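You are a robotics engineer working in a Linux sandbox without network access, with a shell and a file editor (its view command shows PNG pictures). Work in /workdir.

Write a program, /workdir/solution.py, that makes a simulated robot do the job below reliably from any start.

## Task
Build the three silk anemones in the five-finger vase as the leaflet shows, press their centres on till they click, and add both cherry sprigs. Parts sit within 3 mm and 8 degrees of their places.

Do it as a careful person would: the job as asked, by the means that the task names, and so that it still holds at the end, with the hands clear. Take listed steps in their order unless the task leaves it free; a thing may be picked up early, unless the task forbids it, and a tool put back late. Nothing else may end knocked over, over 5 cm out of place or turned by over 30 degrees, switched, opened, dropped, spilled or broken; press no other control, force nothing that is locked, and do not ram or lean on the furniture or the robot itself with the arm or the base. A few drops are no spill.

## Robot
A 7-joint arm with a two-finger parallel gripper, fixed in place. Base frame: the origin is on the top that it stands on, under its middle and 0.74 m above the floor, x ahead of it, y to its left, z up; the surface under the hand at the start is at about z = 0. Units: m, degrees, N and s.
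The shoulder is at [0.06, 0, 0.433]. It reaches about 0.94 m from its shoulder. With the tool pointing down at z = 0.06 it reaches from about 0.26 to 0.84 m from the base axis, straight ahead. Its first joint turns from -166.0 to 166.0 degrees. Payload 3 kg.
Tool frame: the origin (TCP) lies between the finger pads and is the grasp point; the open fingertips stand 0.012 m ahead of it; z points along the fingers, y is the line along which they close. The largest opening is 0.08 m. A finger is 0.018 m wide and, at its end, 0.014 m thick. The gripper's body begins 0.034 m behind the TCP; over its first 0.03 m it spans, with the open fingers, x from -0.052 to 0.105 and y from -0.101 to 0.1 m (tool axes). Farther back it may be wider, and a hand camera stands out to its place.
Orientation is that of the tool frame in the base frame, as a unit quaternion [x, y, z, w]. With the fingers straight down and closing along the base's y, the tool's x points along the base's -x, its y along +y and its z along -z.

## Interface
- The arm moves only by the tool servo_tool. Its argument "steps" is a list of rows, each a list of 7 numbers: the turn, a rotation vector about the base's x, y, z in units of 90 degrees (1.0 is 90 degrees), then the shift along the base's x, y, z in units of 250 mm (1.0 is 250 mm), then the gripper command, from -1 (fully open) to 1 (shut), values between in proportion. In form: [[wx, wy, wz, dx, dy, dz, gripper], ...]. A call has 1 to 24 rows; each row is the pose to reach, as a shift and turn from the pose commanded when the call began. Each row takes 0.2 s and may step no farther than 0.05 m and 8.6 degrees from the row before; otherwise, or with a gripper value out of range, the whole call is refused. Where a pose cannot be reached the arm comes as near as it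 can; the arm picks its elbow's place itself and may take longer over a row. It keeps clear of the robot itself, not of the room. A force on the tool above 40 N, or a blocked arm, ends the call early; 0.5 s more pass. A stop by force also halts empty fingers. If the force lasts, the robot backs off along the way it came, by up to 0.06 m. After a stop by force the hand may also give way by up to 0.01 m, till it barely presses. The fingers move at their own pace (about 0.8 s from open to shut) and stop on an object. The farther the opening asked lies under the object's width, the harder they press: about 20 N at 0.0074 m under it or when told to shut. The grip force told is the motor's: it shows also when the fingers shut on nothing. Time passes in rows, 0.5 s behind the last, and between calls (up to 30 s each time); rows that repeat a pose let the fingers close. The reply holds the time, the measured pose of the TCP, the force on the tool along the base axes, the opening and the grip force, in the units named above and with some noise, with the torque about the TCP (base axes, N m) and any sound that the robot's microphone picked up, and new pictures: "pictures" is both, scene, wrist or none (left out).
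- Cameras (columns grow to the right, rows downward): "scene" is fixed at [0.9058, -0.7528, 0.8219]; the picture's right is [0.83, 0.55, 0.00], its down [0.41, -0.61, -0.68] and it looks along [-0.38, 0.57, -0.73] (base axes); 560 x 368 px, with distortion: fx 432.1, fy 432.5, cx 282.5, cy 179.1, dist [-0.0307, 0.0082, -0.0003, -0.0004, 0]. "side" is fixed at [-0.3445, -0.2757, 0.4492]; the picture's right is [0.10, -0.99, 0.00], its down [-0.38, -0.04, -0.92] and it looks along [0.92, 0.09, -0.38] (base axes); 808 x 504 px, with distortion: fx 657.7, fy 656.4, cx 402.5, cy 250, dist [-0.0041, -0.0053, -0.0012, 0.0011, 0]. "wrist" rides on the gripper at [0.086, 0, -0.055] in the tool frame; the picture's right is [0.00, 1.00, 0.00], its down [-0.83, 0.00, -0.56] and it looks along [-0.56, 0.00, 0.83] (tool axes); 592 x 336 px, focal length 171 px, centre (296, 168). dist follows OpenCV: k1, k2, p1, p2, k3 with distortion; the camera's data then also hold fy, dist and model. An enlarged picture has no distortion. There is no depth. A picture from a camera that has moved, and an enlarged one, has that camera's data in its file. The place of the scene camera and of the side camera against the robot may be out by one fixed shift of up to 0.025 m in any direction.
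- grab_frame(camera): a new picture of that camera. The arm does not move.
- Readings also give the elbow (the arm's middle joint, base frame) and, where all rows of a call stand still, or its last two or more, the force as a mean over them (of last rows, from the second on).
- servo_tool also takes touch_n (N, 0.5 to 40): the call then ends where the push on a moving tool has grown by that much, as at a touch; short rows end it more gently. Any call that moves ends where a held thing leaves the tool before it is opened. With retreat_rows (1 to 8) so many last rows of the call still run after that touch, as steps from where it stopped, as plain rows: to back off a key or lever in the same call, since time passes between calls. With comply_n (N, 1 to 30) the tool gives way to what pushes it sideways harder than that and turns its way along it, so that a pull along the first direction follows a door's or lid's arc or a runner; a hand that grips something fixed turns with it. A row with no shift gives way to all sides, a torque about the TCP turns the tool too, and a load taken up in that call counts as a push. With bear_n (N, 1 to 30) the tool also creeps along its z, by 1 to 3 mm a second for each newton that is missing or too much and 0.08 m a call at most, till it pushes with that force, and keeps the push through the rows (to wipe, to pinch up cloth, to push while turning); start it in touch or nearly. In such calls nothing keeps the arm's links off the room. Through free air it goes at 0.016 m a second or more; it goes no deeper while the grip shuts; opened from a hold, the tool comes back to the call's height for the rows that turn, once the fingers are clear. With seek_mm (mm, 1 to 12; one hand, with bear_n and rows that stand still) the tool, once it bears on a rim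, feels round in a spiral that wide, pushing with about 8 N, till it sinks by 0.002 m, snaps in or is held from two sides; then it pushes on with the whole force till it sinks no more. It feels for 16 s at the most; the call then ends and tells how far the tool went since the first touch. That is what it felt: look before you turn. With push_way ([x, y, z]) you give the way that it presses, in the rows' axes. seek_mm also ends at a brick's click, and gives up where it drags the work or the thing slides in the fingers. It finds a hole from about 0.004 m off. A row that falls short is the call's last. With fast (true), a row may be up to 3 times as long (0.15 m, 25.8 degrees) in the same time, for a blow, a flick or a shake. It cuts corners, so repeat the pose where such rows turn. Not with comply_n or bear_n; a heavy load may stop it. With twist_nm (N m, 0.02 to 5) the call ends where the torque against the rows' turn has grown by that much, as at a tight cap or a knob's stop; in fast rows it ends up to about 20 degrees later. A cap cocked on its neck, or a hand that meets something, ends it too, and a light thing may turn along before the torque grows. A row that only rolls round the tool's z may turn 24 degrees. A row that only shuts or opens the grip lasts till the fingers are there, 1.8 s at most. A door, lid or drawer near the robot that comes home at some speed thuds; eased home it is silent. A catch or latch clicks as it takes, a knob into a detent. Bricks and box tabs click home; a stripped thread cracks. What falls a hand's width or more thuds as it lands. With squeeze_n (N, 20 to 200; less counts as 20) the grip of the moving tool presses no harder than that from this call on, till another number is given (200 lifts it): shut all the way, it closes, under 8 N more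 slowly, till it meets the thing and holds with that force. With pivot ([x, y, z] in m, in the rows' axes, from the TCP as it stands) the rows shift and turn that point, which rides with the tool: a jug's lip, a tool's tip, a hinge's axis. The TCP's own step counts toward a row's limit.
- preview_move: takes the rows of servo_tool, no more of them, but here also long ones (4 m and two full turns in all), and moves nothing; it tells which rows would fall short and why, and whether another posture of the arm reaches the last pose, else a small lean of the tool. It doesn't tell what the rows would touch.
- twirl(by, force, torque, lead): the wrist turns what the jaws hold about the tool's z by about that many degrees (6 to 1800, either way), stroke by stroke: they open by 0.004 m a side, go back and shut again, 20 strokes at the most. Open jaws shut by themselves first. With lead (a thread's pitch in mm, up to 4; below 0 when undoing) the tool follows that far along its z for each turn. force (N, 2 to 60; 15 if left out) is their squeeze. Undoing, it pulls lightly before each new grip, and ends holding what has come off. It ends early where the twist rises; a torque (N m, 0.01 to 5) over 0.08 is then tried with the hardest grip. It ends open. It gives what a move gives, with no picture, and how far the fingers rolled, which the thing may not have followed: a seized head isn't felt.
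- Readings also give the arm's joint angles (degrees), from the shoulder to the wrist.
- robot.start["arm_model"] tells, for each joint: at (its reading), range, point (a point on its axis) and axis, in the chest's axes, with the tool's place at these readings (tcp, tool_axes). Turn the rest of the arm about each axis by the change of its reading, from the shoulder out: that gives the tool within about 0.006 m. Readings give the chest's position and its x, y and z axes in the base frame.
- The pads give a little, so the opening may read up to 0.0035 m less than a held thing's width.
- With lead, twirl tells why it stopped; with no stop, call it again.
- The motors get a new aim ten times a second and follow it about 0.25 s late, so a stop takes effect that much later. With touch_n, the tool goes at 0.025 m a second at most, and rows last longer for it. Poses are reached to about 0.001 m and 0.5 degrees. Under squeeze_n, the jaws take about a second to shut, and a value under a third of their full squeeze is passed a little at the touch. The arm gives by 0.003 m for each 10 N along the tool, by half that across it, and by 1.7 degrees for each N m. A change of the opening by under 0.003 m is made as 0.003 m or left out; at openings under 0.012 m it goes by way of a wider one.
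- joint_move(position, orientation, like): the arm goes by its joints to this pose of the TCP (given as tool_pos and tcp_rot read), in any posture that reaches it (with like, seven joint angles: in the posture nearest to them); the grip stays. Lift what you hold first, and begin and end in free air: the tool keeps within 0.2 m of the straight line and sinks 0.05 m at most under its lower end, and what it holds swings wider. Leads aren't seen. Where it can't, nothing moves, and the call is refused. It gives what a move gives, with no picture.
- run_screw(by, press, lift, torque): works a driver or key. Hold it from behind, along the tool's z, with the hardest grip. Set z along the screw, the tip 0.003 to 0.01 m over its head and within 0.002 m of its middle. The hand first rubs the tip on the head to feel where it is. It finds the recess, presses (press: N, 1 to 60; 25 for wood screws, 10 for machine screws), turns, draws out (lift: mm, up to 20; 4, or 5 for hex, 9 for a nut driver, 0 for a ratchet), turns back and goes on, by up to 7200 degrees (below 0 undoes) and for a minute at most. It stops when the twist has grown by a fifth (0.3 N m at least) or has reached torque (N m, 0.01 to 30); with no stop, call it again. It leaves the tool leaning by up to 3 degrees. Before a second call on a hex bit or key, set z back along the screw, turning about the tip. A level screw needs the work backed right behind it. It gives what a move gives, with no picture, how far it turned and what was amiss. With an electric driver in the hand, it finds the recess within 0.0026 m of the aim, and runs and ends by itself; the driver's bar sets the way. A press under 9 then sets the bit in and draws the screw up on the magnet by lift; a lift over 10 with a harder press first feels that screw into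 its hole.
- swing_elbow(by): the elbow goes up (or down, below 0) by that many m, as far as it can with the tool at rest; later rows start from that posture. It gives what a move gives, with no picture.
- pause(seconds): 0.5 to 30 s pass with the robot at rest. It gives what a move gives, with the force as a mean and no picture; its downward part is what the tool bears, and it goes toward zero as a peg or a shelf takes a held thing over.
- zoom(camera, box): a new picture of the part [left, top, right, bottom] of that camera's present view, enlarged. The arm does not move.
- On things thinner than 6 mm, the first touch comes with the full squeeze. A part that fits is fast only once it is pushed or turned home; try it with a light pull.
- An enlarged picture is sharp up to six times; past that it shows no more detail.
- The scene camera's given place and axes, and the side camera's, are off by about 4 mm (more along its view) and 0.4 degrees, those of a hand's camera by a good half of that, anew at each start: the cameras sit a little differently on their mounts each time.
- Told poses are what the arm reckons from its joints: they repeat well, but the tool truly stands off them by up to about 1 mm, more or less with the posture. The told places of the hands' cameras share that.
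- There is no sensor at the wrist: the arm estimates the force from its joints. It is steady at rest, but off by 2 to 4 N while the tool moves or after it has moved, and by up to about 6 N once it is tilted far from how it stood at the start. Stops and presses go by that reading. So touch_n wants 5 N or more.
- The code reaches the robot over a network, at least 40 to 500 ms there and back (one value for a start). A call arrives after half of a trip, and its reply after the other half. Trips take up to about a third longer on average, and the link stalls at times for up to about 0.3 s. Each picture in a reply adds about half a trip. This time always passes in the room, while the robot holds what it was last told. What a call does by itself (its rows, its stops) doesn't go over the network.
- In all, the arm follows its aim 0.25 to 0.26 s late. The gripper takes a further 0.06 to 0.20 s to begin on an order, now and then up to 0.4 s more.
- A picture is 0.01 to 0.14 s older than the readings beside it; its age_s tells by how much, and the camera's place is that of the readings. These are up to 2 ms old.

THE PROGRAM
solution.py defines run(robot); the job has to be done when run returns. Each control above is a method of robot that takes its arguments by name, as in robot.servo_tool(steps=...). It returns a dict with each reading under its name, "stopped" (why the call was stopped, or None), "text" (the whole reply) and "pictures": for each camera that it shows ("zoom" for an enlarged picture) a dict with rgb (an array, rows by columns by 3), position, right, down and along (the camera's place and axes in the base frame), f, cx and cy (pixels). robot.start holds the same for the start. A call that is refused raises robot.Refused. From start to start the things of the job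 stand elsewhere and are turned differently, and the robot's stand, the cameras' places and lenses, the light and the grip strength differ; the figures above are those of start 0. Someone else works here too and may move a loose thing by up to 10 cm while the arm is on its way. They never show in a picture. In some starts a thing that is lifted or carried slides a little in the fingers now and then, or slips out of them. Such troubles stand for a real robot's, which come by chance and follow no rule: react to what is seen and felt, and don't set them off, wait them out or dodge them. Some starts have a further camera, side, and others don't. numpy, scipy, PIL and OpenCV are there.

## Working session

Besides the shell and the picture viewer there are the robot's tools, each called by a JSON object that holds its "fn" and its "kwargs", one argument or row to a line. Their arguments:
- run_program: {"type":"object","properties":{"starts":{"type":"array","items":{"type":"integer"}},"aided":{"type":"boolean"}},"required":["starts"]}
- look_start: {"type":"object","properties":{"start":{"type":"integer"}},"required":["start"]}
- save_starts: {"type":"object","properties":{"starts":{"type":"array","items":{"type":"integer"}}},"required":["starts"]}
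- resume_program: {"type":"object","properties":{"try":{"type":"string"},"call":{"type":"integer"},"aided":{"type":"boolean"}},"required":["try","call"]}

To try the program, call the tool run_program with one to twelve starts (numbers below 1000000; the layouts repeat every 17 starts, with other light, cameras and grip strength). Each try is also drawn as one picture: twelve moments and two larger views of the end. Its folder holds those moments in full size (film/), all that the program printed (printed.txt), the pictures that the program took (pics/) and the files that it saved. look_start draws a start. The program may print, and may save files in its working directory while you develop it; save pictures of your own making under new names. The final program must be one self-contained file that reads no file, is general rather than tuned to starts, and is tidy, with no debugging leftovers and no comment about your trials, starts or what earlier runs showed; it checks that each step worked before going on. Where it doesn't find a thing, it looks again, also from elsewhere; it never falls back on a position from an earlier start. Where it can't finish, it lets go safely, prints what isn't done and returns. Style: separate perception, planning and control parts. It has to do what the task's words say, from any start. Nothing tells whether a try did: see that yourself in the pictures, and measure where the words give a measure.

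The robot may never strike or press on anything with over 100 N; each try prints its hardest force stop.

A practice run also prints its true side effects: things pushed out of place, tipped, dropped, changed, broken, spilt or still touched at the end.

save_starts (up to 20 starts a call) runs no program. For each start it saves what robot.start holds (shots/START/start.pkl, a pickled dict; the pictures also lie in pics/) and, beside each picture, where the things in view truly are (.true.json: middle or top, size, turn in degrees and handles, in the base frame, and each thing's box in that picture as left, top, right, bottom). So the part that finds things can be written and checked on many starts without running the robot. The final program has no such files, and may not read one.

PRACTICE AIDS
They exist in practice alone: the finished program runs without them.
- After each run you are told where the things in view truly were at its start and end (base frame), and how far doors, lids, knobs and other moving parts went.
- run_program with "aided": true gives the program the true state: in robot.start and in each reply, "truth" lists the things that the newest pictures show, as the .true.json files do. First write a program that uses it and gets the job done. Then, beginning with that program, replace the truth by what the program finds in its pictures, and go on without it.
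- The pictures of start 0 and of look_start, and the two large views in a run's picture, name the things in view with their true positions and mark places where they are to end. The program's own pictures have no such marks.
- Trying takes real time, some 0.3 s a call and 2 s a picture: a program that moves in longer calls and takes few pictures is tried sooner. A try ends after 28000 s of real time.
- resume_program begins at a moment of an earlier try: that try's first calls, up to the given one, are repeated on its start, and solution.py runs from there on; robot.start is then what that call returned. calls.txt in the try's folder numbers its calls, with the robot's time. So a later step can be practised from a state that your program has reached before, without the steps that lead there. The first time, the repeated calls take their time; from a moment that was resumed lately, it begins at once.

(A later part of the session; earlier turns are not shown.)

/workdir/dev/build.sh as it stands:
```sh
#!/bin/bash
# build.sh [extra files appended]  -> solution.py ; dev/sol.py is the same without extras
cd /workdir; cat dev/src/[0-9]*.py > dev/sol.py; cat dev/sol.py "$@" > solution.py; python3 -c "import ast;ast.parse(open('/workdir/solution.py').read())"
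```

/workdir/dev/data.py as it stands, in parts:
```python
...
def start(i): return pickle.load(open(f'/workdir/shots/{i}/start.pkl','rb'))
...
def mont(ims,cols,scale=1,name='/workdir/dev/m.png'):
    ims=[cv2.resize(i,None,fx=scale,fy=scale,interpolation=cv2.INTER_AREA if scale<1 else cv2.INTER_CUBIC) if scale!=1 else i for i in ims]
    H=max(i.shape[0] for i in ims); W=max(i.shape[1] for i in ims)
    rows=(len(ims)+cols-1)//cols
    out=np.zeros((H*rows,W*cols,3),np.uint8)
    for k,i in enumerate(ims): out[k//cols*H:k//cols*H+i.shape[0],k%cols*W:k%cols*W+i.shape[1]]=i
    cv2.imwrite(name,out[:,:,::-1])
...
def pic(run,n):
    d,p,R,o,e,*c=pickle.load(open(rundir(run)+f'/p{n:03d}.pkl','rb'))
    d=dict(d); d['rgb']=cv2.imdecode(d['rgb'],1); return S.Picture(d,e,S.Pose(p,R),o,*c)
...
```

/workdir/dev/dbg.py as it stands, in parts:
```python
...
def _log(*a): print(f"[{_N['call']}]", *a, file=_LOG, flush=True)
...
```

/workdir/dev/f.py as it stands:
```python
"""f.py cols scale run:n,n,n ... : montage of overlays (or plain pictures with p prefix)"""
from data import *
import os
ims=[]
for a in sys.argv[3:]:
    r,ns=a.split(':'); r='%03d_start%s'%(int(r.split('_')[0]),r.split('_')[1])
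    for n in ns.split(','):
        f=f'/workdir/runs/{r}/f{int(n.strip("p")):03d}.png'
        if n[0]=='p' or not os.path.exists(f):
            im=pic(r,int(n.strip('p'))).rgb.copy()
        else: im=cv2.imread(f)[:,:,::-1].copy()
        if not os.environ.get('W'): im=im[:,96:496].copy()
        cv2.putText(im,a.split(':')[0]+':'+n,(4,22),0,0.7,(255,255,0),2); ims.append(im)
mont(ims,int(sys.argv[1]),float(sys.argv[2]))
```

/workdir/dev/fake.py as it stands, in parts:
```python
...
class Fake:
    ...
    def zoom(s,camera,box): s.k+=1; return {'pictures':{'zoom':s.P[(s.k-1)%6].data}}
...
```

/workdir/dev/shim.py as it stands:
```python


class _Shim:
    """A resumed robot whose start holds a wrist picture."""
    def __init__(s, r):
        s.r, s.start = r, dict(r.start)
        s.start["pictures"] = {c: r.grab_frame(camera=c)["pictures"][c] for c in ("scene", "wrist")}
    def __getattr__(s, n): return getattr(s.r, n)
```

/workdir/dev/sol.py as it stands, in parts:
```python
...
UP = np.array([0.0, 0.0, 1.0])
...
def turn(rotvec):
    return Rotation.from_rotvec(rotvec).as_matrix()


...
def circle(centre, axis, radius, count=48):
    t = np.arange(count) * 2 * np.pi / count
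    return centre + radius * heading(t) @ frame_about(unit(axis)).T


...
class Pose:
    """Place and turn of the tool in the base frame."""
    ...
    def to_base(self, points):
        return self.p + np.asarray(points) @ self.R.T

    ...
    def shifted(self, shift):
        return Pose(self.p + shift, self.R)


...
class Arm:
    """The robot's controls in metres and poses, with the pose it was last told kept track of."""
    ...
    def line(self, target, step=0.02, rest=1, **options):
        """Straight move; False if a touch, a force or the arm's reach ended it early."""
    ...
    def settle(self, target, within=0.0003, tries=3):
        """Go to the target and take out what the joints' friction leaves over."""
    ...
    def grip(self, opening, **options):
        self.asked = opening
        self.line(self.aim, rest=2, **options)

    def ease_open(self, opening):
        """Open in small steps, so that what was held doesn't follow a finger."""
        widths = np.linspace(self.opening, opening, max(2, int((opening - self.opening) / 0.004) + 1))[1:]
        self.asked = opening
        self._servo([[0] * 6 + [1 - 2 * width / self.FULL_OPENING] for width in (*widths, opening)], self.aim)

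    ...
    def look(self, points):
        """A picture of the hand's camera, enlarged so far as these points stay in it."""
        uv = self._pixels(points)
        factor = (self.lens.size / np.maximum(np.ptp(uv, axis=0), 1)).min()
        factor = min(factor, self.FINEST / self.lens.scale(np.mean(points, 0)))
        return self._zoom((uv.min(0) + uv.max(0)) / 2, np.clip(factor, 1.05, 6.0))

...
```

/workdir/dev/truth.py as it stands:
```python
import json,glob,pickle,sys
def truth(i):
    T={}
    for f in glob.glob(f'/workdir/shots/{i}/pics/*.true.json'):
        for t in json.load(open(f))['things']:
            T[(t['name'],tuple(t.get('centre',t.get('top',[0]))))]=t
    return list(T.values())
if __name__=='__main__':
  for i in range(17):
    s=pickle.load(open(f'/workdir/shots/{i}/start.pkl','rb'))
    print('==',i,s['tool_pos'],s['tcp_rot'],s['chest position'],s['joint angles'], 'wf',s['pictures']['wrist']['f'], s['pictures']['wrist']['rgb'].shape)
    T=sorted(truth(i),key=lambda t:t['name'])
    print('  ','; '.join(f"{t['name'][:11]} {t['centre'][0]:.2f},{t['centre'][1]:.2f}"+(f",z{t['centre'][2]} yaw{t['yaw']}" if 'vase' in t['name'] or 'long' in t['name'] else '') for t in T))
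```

View /workdir/dev/m.png

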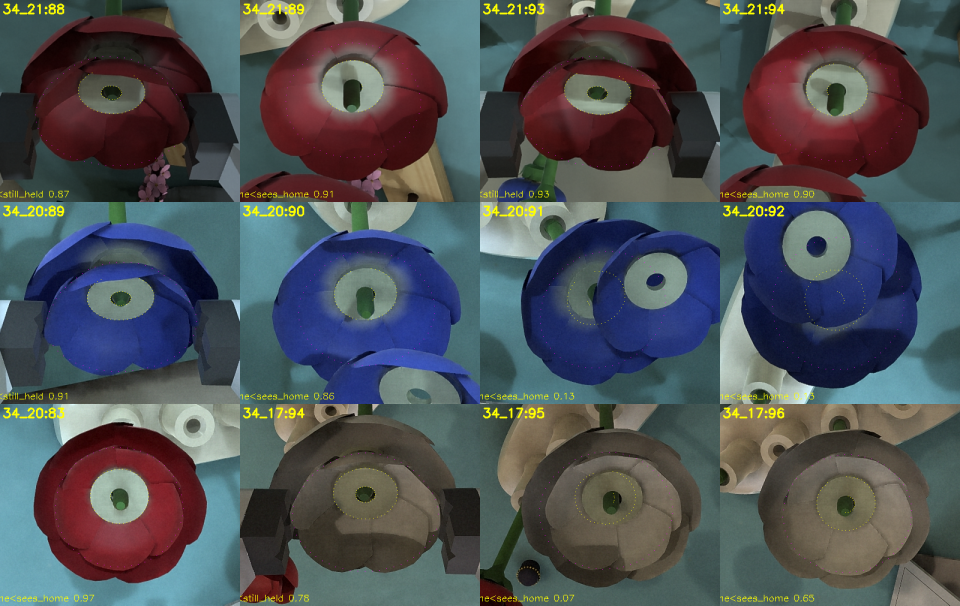

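```bash
cd /workdir; cat > dev/exp.py <<'E'


def _exp(robot):
    arm = Arm(_Shim(robot)); arm.asked = 0.0
    def shot(tag):
        p = arm.look(circle(arm.pose.to_base([0, 0, 0.012]), UP, 0.045, 8)); _log(tag, p.n, arm.opening * 1e3, arm.force)
    shot('held')
    for w in (0.047, 0.051, 0.055, 0.061, 0.07, 0.08):
        arm.grip(w); shot(w)
    arm.line(arm.aim.shifted(UP * 0.015)); shot('up')
    arm.line(arm.aim.shifted(UP * 0.03)); shot('up')
_runjob = _exp
E
dev/build.sh dev/dbg.py dev/shim.py dev/exp.py
```

```text
(no output)
```

{"fn": "resume_program", "kwargs": {
  "try": "034_start21",
  "call": 308,
  "aided": true
}}

```text
start 21: the program ran to its end; ended at 396 s after 19 calls; force stops 0; side effects: fl red inner is still touched; picture: runs/035_start21/film.png
truly, at the start (base frame, m): five-finger vase middle [0.524, 0.069, 0.04], turned -89.0 degrees; short flower stem middle [0.234, 0.014, 0.065], turned 0.0 degrees; calyx middle [0.334, 0.136, 0.005], turned -132.0 degrees; large petal ring middle [0.53, -0.134, 0.009], turned 62.0 degrees; small petal ring middle [0.797, 0.07, 0.008], turned -19.0 degrees; long flower stem middle [0.366, 0.014, 0.083], turned 0.0 degrees; calyx middle [0.401, -0.047, 0.005], turned 44.0 degrees; large petal ring middle [0.741, -0.072, 0.009], turned -73.0 degrees; small petal ring middle [0.635, -0.186, 0.008], turned -16.0 degrees; short flower stem middle [0.278, 0.014, 0.065], turned 0.0 degrees; calyx middle [0.242, -0.127, 0.005], turned 87.0 degrees; large petal ring middle [0.884, -0.168, 0.009], turned -155.0 degrees; small petal ring middle [0.866, 0.02, 0.008], turned -88.0 degrees; cherry blossom sprig middle [0.41, 0.014, 0.063], turned 0.0 degrees; cherry blossom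 sprig middle [0.322, 0.014, 0.063], turned 0.0 degrees; flower centre middle [0.391, -0.098, 0.01], turned 17.0 degrees
truly, at the end (base frame, m): five-finger vase middle [0.524, 0.069, 0.04], turned -89.0 degrees; short flower stem middle [0.522, 0.162, 0.106], turned -36.0 degrees; calyx middle [0.526, -0.034, 0.142], turned 174.0 degrees; large petal ring middle [0.526, -0.038, 0.155], turned 28.0 degrees; small petal ring middle [0.532, -0.024, 0.215], turned -56.0 degrees; long flower stem middle [0.524, 0.069, 0.126], turned 3.0 degrees; calyx middle [0.523, 0.069, 0.182], turned 123.0 degrees; large petal ring middle [0.524, 0.069, 0.196], turned -63.0 degrees; small petal ring middle [0.635, -0.186, 0.008], turned -16.0 degrees; short flower stem middle [0.525, -0.023, 0.106], turned 4.0 degrees; calyx middle [0.522, 0.173, 0.142], turned 46.0 degrees; large petal ring middle [0.522, 0.177, 0.156], turned -94.0 degrees; small petal ring middle [0.866, 0.02, 0.008], turned -88.0 degrees; cherry blossom sprig middle [0.411, 0.013, 0.063], turned 0.0 degrees; cherry blossom sprig middle [0.323, 0.013, 0.063], turned 0.0 degrees; flower centre middle [0.391, -0.098, 0.01], turned 17.0 degrees
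```

```bash
cd /workdir; cut -c1-130 runs/035_start21/log.txt; cd dev; W=1 python3 f.py 3 0.6 35_21:p1,p2,p3,p4,p5,p6,p7,p8,p9
```

```text
[2]    ~ 3.18 times; it has an f, cx and cy of its own F [-1.7 -0.6 -1.3]
[3] held 1 42.8 [-1.7 -0.6 -1.3]
[5] 0.047 2 46.800000000000004 [-1.6 -0.6 -0.9]
[7] 0.051 3 50.8 [-1.5 -0.5 -1.1]
[9] 0.055 4 54.800000000000004 [-1.7 -0.6 -1.2]
[11] 0.061 5 60.900000000000006 [-1.6 -0.3 -0.7]
[13] 0.07 6 69.7 [-1.7 -0.5 -0.9]
[15] 0.08 7 79.8 [-1.4 -0.3 -1. ]
[17] up 8 79.8 [-2.6  0.3 -1.8]
[19] up 9 79.8 [-0.6  0.  -2.3]
```

View /workdir/dev/m.png

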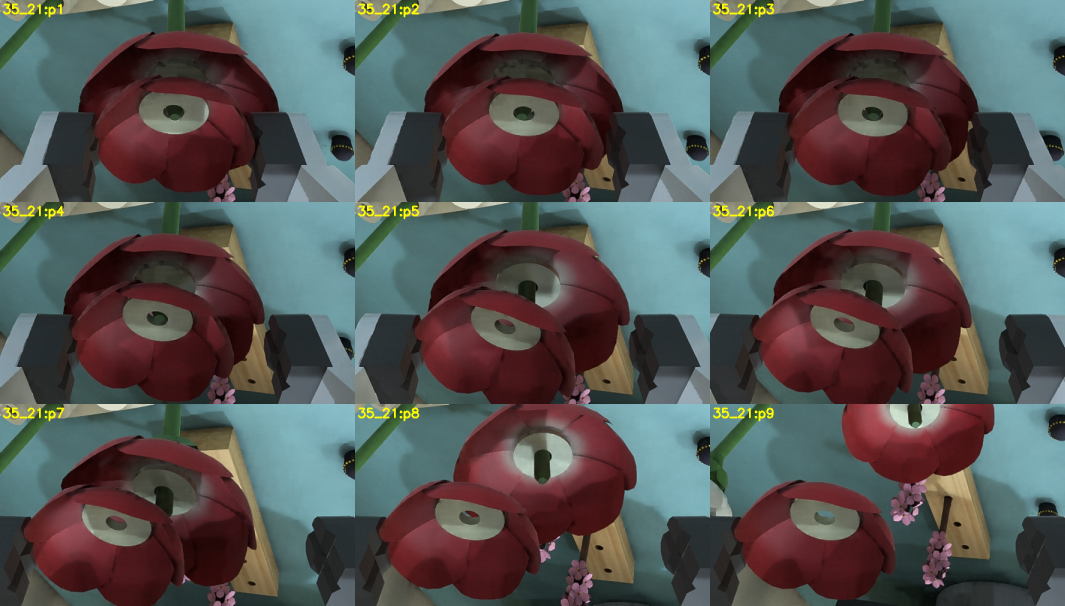

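```bash
cd /workdir; cat > dev/exp.py <<'E'


def _exp(robot):
    arm = Arm(_Shim(robot)); arm.asked = 0.0; arm.FINEST = 1e5
    _log(robot.start["gripper_force"])
    def shot(tag):
        for s in (-1, 1):
            p = arm.look(circle(arm.pose.to_base([0, s * arm.opening / 2, 0.002]), UP, 0.012, 8))
    shot('held')
    arm.grip(0.047); shot(0)
    arm.grip(0.07); arm.line(arm.aim.shifted(UP * 0.03)); shot('up')
_runjob = _exp
E
dev/build.sh dev/dbg.py dev/shim.py dev/exp.py
```

```text
(no output)
```

{"fn": "resume_program", "kwargs": {
  "try": "034_start21",
  "call": 308
}}

```text
start 21: the program ran to its end; ended at 389 s after 11 calls; force stops 0; side effects: fl red inner is still touched; picture: runs/036_start21/film.png
truly, at the start (base frame, m): five-finger vase middle [0.524, 0.069, 0.04], turned -89.0 degrees; short flower stem middle [0.234, 0.014, 0.065], turned 0.0 degrees; calyx middle [0.334, 0.136, 0.005], turned -132.0 degrees; large petal ring middle [0.53, -0.134, 0.009], turned 62.0 degrees; small petal ring middle [0.797, 0.07, 0.008], turned -19.0 degrees; long flower stem middle [0.366, 0.014, 0.083], turned 0.0 degrees; calyx middle [0.401, -0.047, 0.005], turned 44.0 degrees; large petal ring middle [0.741, -0.072, 0.009], turned -73.0 degrees; small petal ring middle [0.635, -0.186, 0.008], turned -16.0 degrees; short flower stem middle [0.278, 0.014, 0.065], turned 0.0 degrees; calyx middle [0.242, -0.127, 0.005], turned 87.0 degrees; large petal ring middle [0.884, -0.168, 0.009], turned -155.0 degrees; small petal ring middle [0.866, 0.02, 0.008], turned -88.0 degrees; cherry blossom sprig middle [0.41, 0.014, 0.063], turned 0.0 degrees; cherry blossom sprig middle [0.322, 0.014, 0.063], turned 0.0 degrees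; flower centre middle [0.391, -0.098, 0.01], turned 17.0 degrees
truly, at the end (base frame, m): five-finger vase middle [0.524, 0.069, 0.04], turned -89.0 degrees; short flower stem middle [0.522, 0.162, 0.106], turned -36.0 degrees; calyx middle [0.526, -0.034, 0.142], turned 176.0 degrees; large petal ring middle [0.526, -0.038, 0.155], turned 31.0 degrees; small petal ring middle [0.53, -0.028, 0.199], turned -56.0 degrees; long flower stem middle [0.524, 0.069, 0.126], turned 3.0 degrees; calyx middle [0.523, 0.069, 0.182], turned 123.0 degrees; large petal ring middle [0.524, 0.069, 0.196], turned -63.0 degrees; small petal ring middle [0.635, -0.186, 0.008], turned -16.0 degrees; short flower stem middle [0.525, -0.023, 0.106], turned 5.0 degrees; calyx middle [0.521, 0.173, 0.142], turned 46.0 degrees; large petal ring middle [0.522, 0.177, 0.156], turned -94.0 degrees; small petal ring middle [0.866, 0.02, 0.008], turned -88.0 degrees; cherry blossom sprig middle [0.411, 0.013, 0.063], turned 0.0 degrees; cherry blossom sprig middle [0.323, 0.013, 0.063], turned 0.0 degrees; flower centre middle [0.391, -0.098, 0.01], turned 17.0 degrees
```

```bash
cd /workdir; head -3 runs/036_start21/log.txt; cd dev; python3 - <<'E'
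from data import *
ims=[np.clip((pic('036_start21',n).rgb/255.)**0.55*300,0,255).astype(np.uint8)[:,46:546] for n in range(1,7)]
mont(ims,2,1.0)
E
```

```text
[2]    ~ 3.18 times; it has an f, cx and cy of its own F [-1.7 -0.6 -1.3]
[2] 26.3
```

View /workdir/dev/m.png

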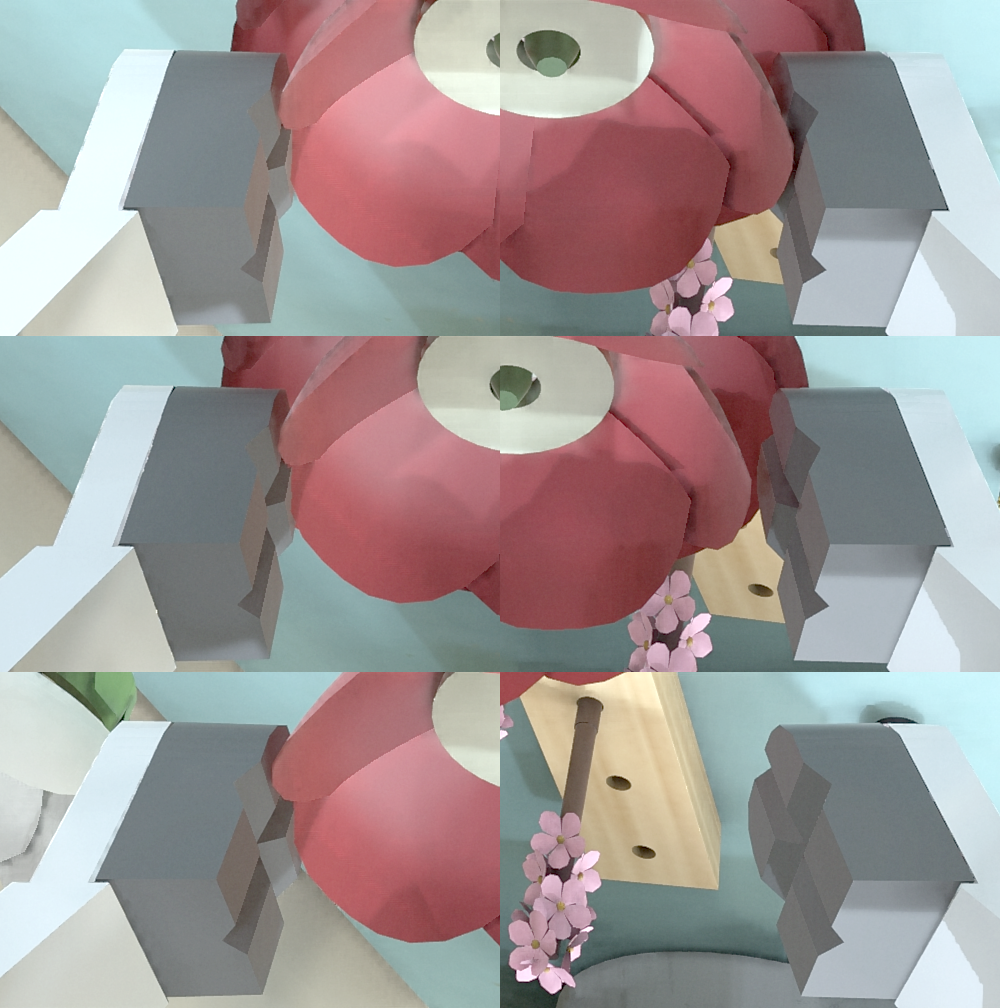

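```bash
cd /workdir; awk -v a=283 -v b=296 -F'[][]' '$2>=a && $2<=b' runs/034_start21/log.txt | cut -c1-150; cat > dev/exp.py <<'E'


def _exp(robot):
    arm = Arm(_Shim(robot)); R0 = arm.pose.R
    def where():
        r = robot.zoom(camera="wrist", box=[150, 20, 450, 190])
        return min((np.array(o['centre']) for o in r['truth'] if 'petal' in o['name']), key=lambda c: np.linalg.norm((c - arm.pose.p)[:2]))
    def force():
        r = robot.pause(seconds=0.5); return r['grip_width'] * 1e3, r['gripper_force']
    c = where(); _log(c * 1e3, arm.pose.p * 1e3)
    def at(c, yaw, hold, dx=0.0):
        R = turn(UP * np.radians(yaw)) @ R0
        return Pose(c * [1, 1, 0] + UP * (hold + 0.012) + R[:, 0] * dx, R)
    arm.grip(0.061); arm.settle(at(c, 0, 0.0095))
    for w in (0.05, 0.047, 0.044, 0.041, 0.038, 0.035, 0.0):
        arm.grip(w); _log('asked', w, force())
    arm.ease_open(0.061); c2 = where(); _log('moved', (c2 - c) * 1e3)
_runjob = _exp
E
dev/build.sh dev/dbg.py dev/shim.py dev/exp.py
```

```text
[283]   fit sits_home<sees_home [82] sup 0.74 vis 0.54 [-0.    0.19 -0.49] [-0.3   0.02  0.  ]
[283] SEAT white large ring -0.49 0.3 0.74
[283] do_step 0 small ring red cpu 53
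[283] pick red small ring [798.47  69.7    0.  ] pitch -0 cost 0.10 q [   7.   66.   -2.   68.    3.   45. -196.]
[286]   fit fit_part<measure [83] sup 0.98 vis 1.00 [-1.83 -0.4   0.03] [0. 0. 0.]
[289]   fit fit_part<measure [84] sup 0.96 vis 0.88 [ 0.24 -0.1  -0.07] [0. 0. 0.]
[295] pick -> w 42.8 held [-0.05 -0.25 21.54] [-0. -0. -1.]
```

{"fn": "resume_program", "kwargs": {
  "try": "034_start21",
  "call": 291,
  "aided": true
}}

```text
start 21: the program ran to its end; ended at 391 s after 24 calls; force stops 0; side effects: fl red inner is still touched; picture: runs/037_start21/film.png
truly, at the start (base frame, m): five-finger vase middle [0.524, 0.069, 0.04], turned -89.0 degrees; short flower stem middle [0.234, 0.014, 0.065], turned 0.0 degrees; calyx middle [0.334, 0.136, 0.005], turned -132.0 degrees; large petal ring middle [0.53, -0.134, 0.009], turned 62.0 degrees; small petal ring middle [0.797, 0.07, 0.008], turned -19.0 degrees; long flower stem middle [0.366, 0.014, 0.083], turned 0.0 degrees; calyx middle [0.401, -0.047, 0.005], turned 44.0 degrees; large petal ring middle [0.741, -0.072, 0.009], turned -73.0 degrees; small petal ring middle [0.635, -0.186, 0.008], turned -16.0 degrees; short flower stem middle [0.278, 0.014, 0.065], turned 0.0 degrees; calyx middle [0.242, -0.127, 0.005], turned 87.0 degrees; large petal ring middle [0.884, -0.168, 0.009], turned -155.0 degrees; small petal ring middle [0.866, 0.02, 0.008], turned -88.0 degrees; cherry blossom sprig middle [0.41, 0.014, 0.063], turned 0.0 degrees; cherry blossom sprig middle [0.322, 0.014, 0.063], turned 0.0 degrees; flower centre middle [0.391, -0.098, 0.01], turned 17.0 degrees
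truly, at the end (base frame, m): five-finger vase middle [0.524, 0.069, 0.04], turned -89.0 degrees; short flower stem middle [0.522, 0.162, 0.106], turned -36.0 degrees; calyx middle [0.525, -0.034, 0.142], turned 177.0 degrees; large petal ring middle [0.525, -0.038, 0.156], turned 32.0 degrees; small petal ring middle [0.799, 0.062, 0.01], turned -18.0 degrees; long flower stem middle [0.524, 0.069, 0.126], turned 3.0 degrees; calyx middle [0.524, 0.069, 0.182], turned 123.0 degrees; large petal ring middle [0.524, 0.069, 0.196], turned -63.0 degrees; small petal ring middle [0.635, -0.186, 0.008], turned -16.0 degrees; short flower stem middle [0.525, -0.023, 0.106], turned 8.0 degrees; calyx middle [0.521, 0.173, 0.142], turned 46.0 degrees; large petal ring middle [0.521, 0.176, 0.156], turned -94.0 degrees; small petal ring middle [0.866, 0.02, 0.008], turned -88.0 degrees; cherry blossom sprig middle [0.411, 0.013, 0.063], turned 0.0 degrees; cherry blossom sprig middle [0.323, 0.013, 0.063], turned 0.0 degrees; flower centre middle [0.391, -0.098, 0.01], turned 17.0 degrees
```

```bash
cd /workdir; cut -c1-200 runs/037_start21/log.txt
```

```text
[2] [797.  70.   8.] [797.1  68.9  21.3]
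[8] asked 0.05 (50.4, 0.0)
[9] asked 0.047 (47.300000000000004, 0.1)
[10] asked 0.044 (44.3, 0.0)
[11] asked 0.041 (43.7, 8.2)
[12] asked 0.038 (43.5, 15.7)
[13] asked 0.035 (43.0, 25.5)
[14] asked 0.0 (43.0, 25.8)
[15] moved [ 2. -8.  2.]
```

```bash
cd /workdir; cat > dev/exp.py <<'E'


def _exp(robot):
    arm = Arm(_Shim(robot)); R0 = arm.pose.R
    def where():
        r = robot.zoom(camera="wrist", box=[150, 20, 450, 190])
        return min((np.array(o['centre']) for o in r['truth'] if 'petal' in o['name']), key=lambda c: np.linalg.norm((c - arm.pose.p)[:2]))
    def at(c, yaw, hold, dx=0.0):
        R = turn(UP * np.radians(yaw)) @ R0
        return Pose(c * [1, 1, 0] + UP * (hold + 0.012) + R[:, 0] * dx, R)
    c = where()
    for name, asked, hold, dx in (('8N', 0.041, 0.0095, 0), ('14N', 0.039, 0.0095, 0), ('26N', 0.0, 0.0095, 0), ('26N high', 0.0, 0.012, 0), ('26N low', 0.0, 0.003, 0)):
        out = []
        for yaw in range(0, 72, 8):
            arm.grip(0.061); arm.line(at(c, -yaw, hold, dx)); arm.settle(at(c, -yaw, hold, dx))
            arm.grip(asked); w = arm.opening
            arm.line(arm.aim.shifted(UP * 0.01)); arm.line(arm.aim.shifted(UP * -0.0095))
            arm.ease_open(0.061); c2 = where(); d = np.linalg.norm(c2 - c) * 1e3
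            out.append(f"{w*1e3:.1f}:{d:.0f}")
            for k in range(6):
                if d < 4: break
                arm.line(arm.aim.shifted(UP * -0.006), step=0.003); arm.grip(0.08); arm.line(arm.aim.shifted(UP * 0.02)); c2 = where()
                if c2[2] < 0.0095: break
                arm.line(arm.aim.shifted(UP * -0.016)); arm.grip(0.061); out.append('!')
            c = c2
        _log(name, *out)
_runjob = _exp
E
dev/build.sh dev/dbg.py dev/shim.py dev/exp.py
```

```text
(no output)
```

{"fn": "resume_program", "kwargs": {
  "try": "034_start21",
  "call": 291,
  "aided": true
}}

```text
start 21: the program ran to its end; ended at 881 s after 484 calls; force stops 0; side effects: none; picture: runs/038_start21/film.png
truly, at the start (base frame, m): five-finger vase middle [0.524, 0.069, 0.04], turned -89.0 degrees; short flower stem middle [0.234, 0.014, 0.065], turned 0.0 degrees; calyx middle [0.334, 0.136, 0.005], turned -132.0 degrees; large petal ring middle [0.53, -0.134, 0.009], turned 62.0 degrees; small petal ring middle [0.797, 0.07, 0.008], turned -19.0 degrees; long flower stem middle [0.366, 0.014, 0.083], turned 0.0 degrees; calyx middle [0.401, -0.047, 0.005], turned 44.0 degrees; large petal ring middle [0.741, -0.072, 0.009], turned -73.0 degrees; small petal ring middle [0.635, -0.186, 0.008], turned -16.0 degrees; short flower stem middle [0.278, 0.014, 0.065], turned 0.0 degrees; calyx middle [0.242, -0.127, 0.005], turned 87.0 degrees; large petal ring middle [0.884, -0.168, 0.009], turned -155.0 degrees; small petal ring middle [0.866, 0.02, 0.008], turned -88.0 degrees; cherry blossom sprig middle [0.41, 0.014, 0.063], turned 0.0 degrees; cherry blossom sprig middle [0.322, 0.014, 0.063], turned 0.0 degrees; flower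 centre middle [0.391, -0.098, 0.01], turned 17.0 degrees
truly, at the end (base frame, m): five-finger vase middle [0.524, 0.069, 0.04], turned -89.0 degrees; short flower stem middle [0.522, 0.162, 0.106], turned -36.0 degrees; calyx middle [0.525, -0.034, 0.142], turned 177.0 degrees; large petal ring middle [0.525, -0.038, 0.156], turned 32.0 degrees; small petal ring middle [0.789, 0.076, 0.008], turned -30.0 degrees; long flower stem middle [0.524, 0.069, 0.126], turned 3.0 degrees; calyx middle [0.524, 0.069, 0.182], turned 123.0 degrees; large petal ring middle [0.524, 0.069, 0.196], turned -63.0 degrees; small petal ring middle [0.635, -0.186, 0.008], turned -16.0 degrees; short flower stem middle [0.525, -0.023, 0.106], turned 8.0 degrees; calyx middle [0.521, 0.173, 0.142], turned 46.0 degrees; large petal ring middle [0.521, 0.176, 0.156], turned -94.0 degrees; small petal ring middle [0.866, 0.02, 0.008], turned -88.0 degrees; cherry blossom sprig middle [0.411, 0.013, 0.063], turned 0.0 degrees; cherry blossom sprig middle [0.323, 0.013, 0.063], turned 0.0 degrees; flower centre middle [0.391, -0.098, 0.01], turned 17.0 degrees
```

```bash
cd /workdir; cut -c1-200 runs/038_start21/log.txt
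```

```text
[99] 8N 43.7:1 44.1:0 44.9:1 44.9:1 44.1:1 43.5:10 44.5:8 ! 44.5:1 45.1:1
[186] 14N 44.7:0 43.5:1 43.9:0 44.9:0 44.9:0 44.1:1 43.0:1 44.1:1 44.9:2
[266] 26N 44.7:1 43.5:1 43.5:0 44.3:0 44.7:0 44.3:1 42.8:0 43.9:1 44.7:0
[351] 26N high 44.5:1 43.7:0 43.0:0 44.3:1 44.7:1 44.3:1 42.8:1 43.9:0 44.5:0
[435] 26N low 44.5:0 43.7:0 43.0:0 44.1:0 44.7:1 44.3:1 43.0:0 43.9:0 44.7:1
```

```bash
cd /workdir; cat > dev/exp.py <<'E'

HOLDS, OPEN, ZREST, N = (0.0065, 0.008, 0.009, 0.01, 0.011, 0.012), 0.061, 0.0095, 24
def _exp(robot):
    arm = Arm(_Shim(robot)); R0 = arm.pose.R; rnd = np.random.default_rng(1)
    def where():
        r = robot.zoom(camera="wrist", box=[150, 20, 450, 190])
        return min((np.array(o['centre']) for o in r['truth'] if 'petal' in o['name']), key=lambda c: np.linalg.norm((c - arm.pose.p)[:2]))
    def at(c, yaw, hold, dx=0.0):
        R = turn(UP * np.radians(yaw)) @ R0
        return Pose(c * [1, 1, 0] + UP * (hold + 0.012) + R[:, 0] * dx, R)
    c = where()
    for hold in HOLDS:
        out = []
        for yaw in np.linspace(0, 72, N):
            arm.settle(at(c, -yaw, hold, rnd.normal(0, 0.0004)), tries=1)
            arm.grip(0.0); w = arm.opening; z = arm.pose.p[2] - 0.012
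            arm.ease_open(OPEN); c2 = where(); d = np.linalg.norm(c2 - c) * 1e3
            if d > 3: out.append(f"{yaw:.0f}/{w*1e3:.1f}/{z*1e3:.1f}:{d:.0f}")
            for k in range(6):
                if d < 4: break
                arm.line(arm.aim.shifted(UP * -0.006), step=0.003); arm.grip(0.08); arm.line(arm.aim.shifted(UP * 0.025)); c2 = where()
                if c2[2] < ZREST: arm.line(at(c2, -yaw, 0.03)); arm.grip(OPEN); break
                arm.line(arm.aim.shifted(UP * -0.021)); arm.grip(OPEN); out.append('!')
            c = c2
        _log(hold, *out)
_runjob = _exp
E
dev/build.sh dev/dbg.py dev/shim.py dev/exp.py
```

```text
(no output)
```

{"fn": "resume_program", "kwargs": {
  "try": "034_start21",
  "call": 291,
  "aided": true
}}

```text
start 21: the program ran to its end; ended at 1243 s after 794 calls; force stops 0; side effects: none; picture: runs/039_start21/film.png
truly, at the start (base frame, m): five-finger vase middle [0.524, 0.069, 0.04], turned -89.0 degrees; short flower stem middle [0.234, 0.014, 0.065], turned 0.0 degrees; calyx middle [0.334, 0.136, 0.005], turned -132.0 degrees; large petal ring middle [0.53, -0.134, 0.009], turned 62.0 degrees; small petal ring middle [0.797, 0.07, 0.008], turned -19.0 degrees; long flower stem middle [0.366, 0.014, 0.083], turned 0.0 degrees; calyx middle [0.401, -0.047, 0.005], turned 44.0 degrees; large petal ring middle [0.741, -0.072, 0.009], turned -73.0 degrees; small petal ring middle [0.635, -0.186, 0.008], turned -16.0 degrees; short flower stem middle [0.278, 0.014, 0.065], turned 0.0 degrees; calyx middle [0.242, -0.127, 0.005], turned 87.0 degrees; large petal ring middle [0.884, -0.168, 0.009], turned -155.0 degrees; small petal ring middle [0.866, 0.02, 0.008], turned -88.0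 degrees; cherry blossom sprig middle [0.41, 0.014, 0.063], turned 0.0 degrees; cherry blossom sprig middle [0.322, 0.014, 0.063], turned 0.0 degrees; flower centre middle [0.391, -0.098, 0.01], turned 17.0 degrees
truly, at the end (base frame, m): five-finger vase middle [0.524, 0.069, 0.04], turned -89.0 degrees; short flower stem middle [0.522, 0.162, 0.106], turned -36.0 degrees; calyx middle [0.525, -0.034, 0.142], turned 177.0 degrees; large petal ring middle [0.525, -0.038, 0.156], turned 32.0 degrees; small petal ring middle [0.779, 0.03, 0.008], turned -28.0 degrees; long flower stem middle [0.524, 0.069, 0.126], turned 3.0 degrees; calyx middle [0.524, 0.069, 0.182], turned 123.0 degrees; large petal ring middle [0.524, 0.069, 0.196], turned -63.0 degrees; small petal ring middle [0.635, -0.186, 0.008], turned -16.0 degrees; short flower stem middle [0.525, -0.023, 0.106], turned 8.0 degrees; calyx middle [0.521, 0.173, 0.142], turned 46.0 degrees; large petal ring middle [0.521, 0.176, 0.156], turned -94.0 degrees; small petal ring middle [0.866, 0.02, 0.008], turned -88.0 degrees; cherry blossom sprig middle [0.411, 0.013, 0.063], turned 0.0 degrees; cherry blossom sprig middle [0.323, 0.013, 0.063], turned 0.0 degrees; flower centre middle [0.391, -0.098, 0.01], turned 17.0 degrees
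```

```bash
cd /workdir; cut -c1-400 runs/039_start21/log.txt
```

```text
[95] 0.0065
[188] 0.008
[284] 0.009
[444] 0.01 16/44.1/10.3:8 22/44.3/10.2:7 34/44.1/9.8:7 ! 41/42.8/10.2:9 ! 44/43.3/10.0:9 ! ! 56/44.1/10.1:7 59/44.3/10.2:8 69/44.5/10.0:7 !
[541] 0.011 25/44.5/11.0:8
[635] 0.012
```

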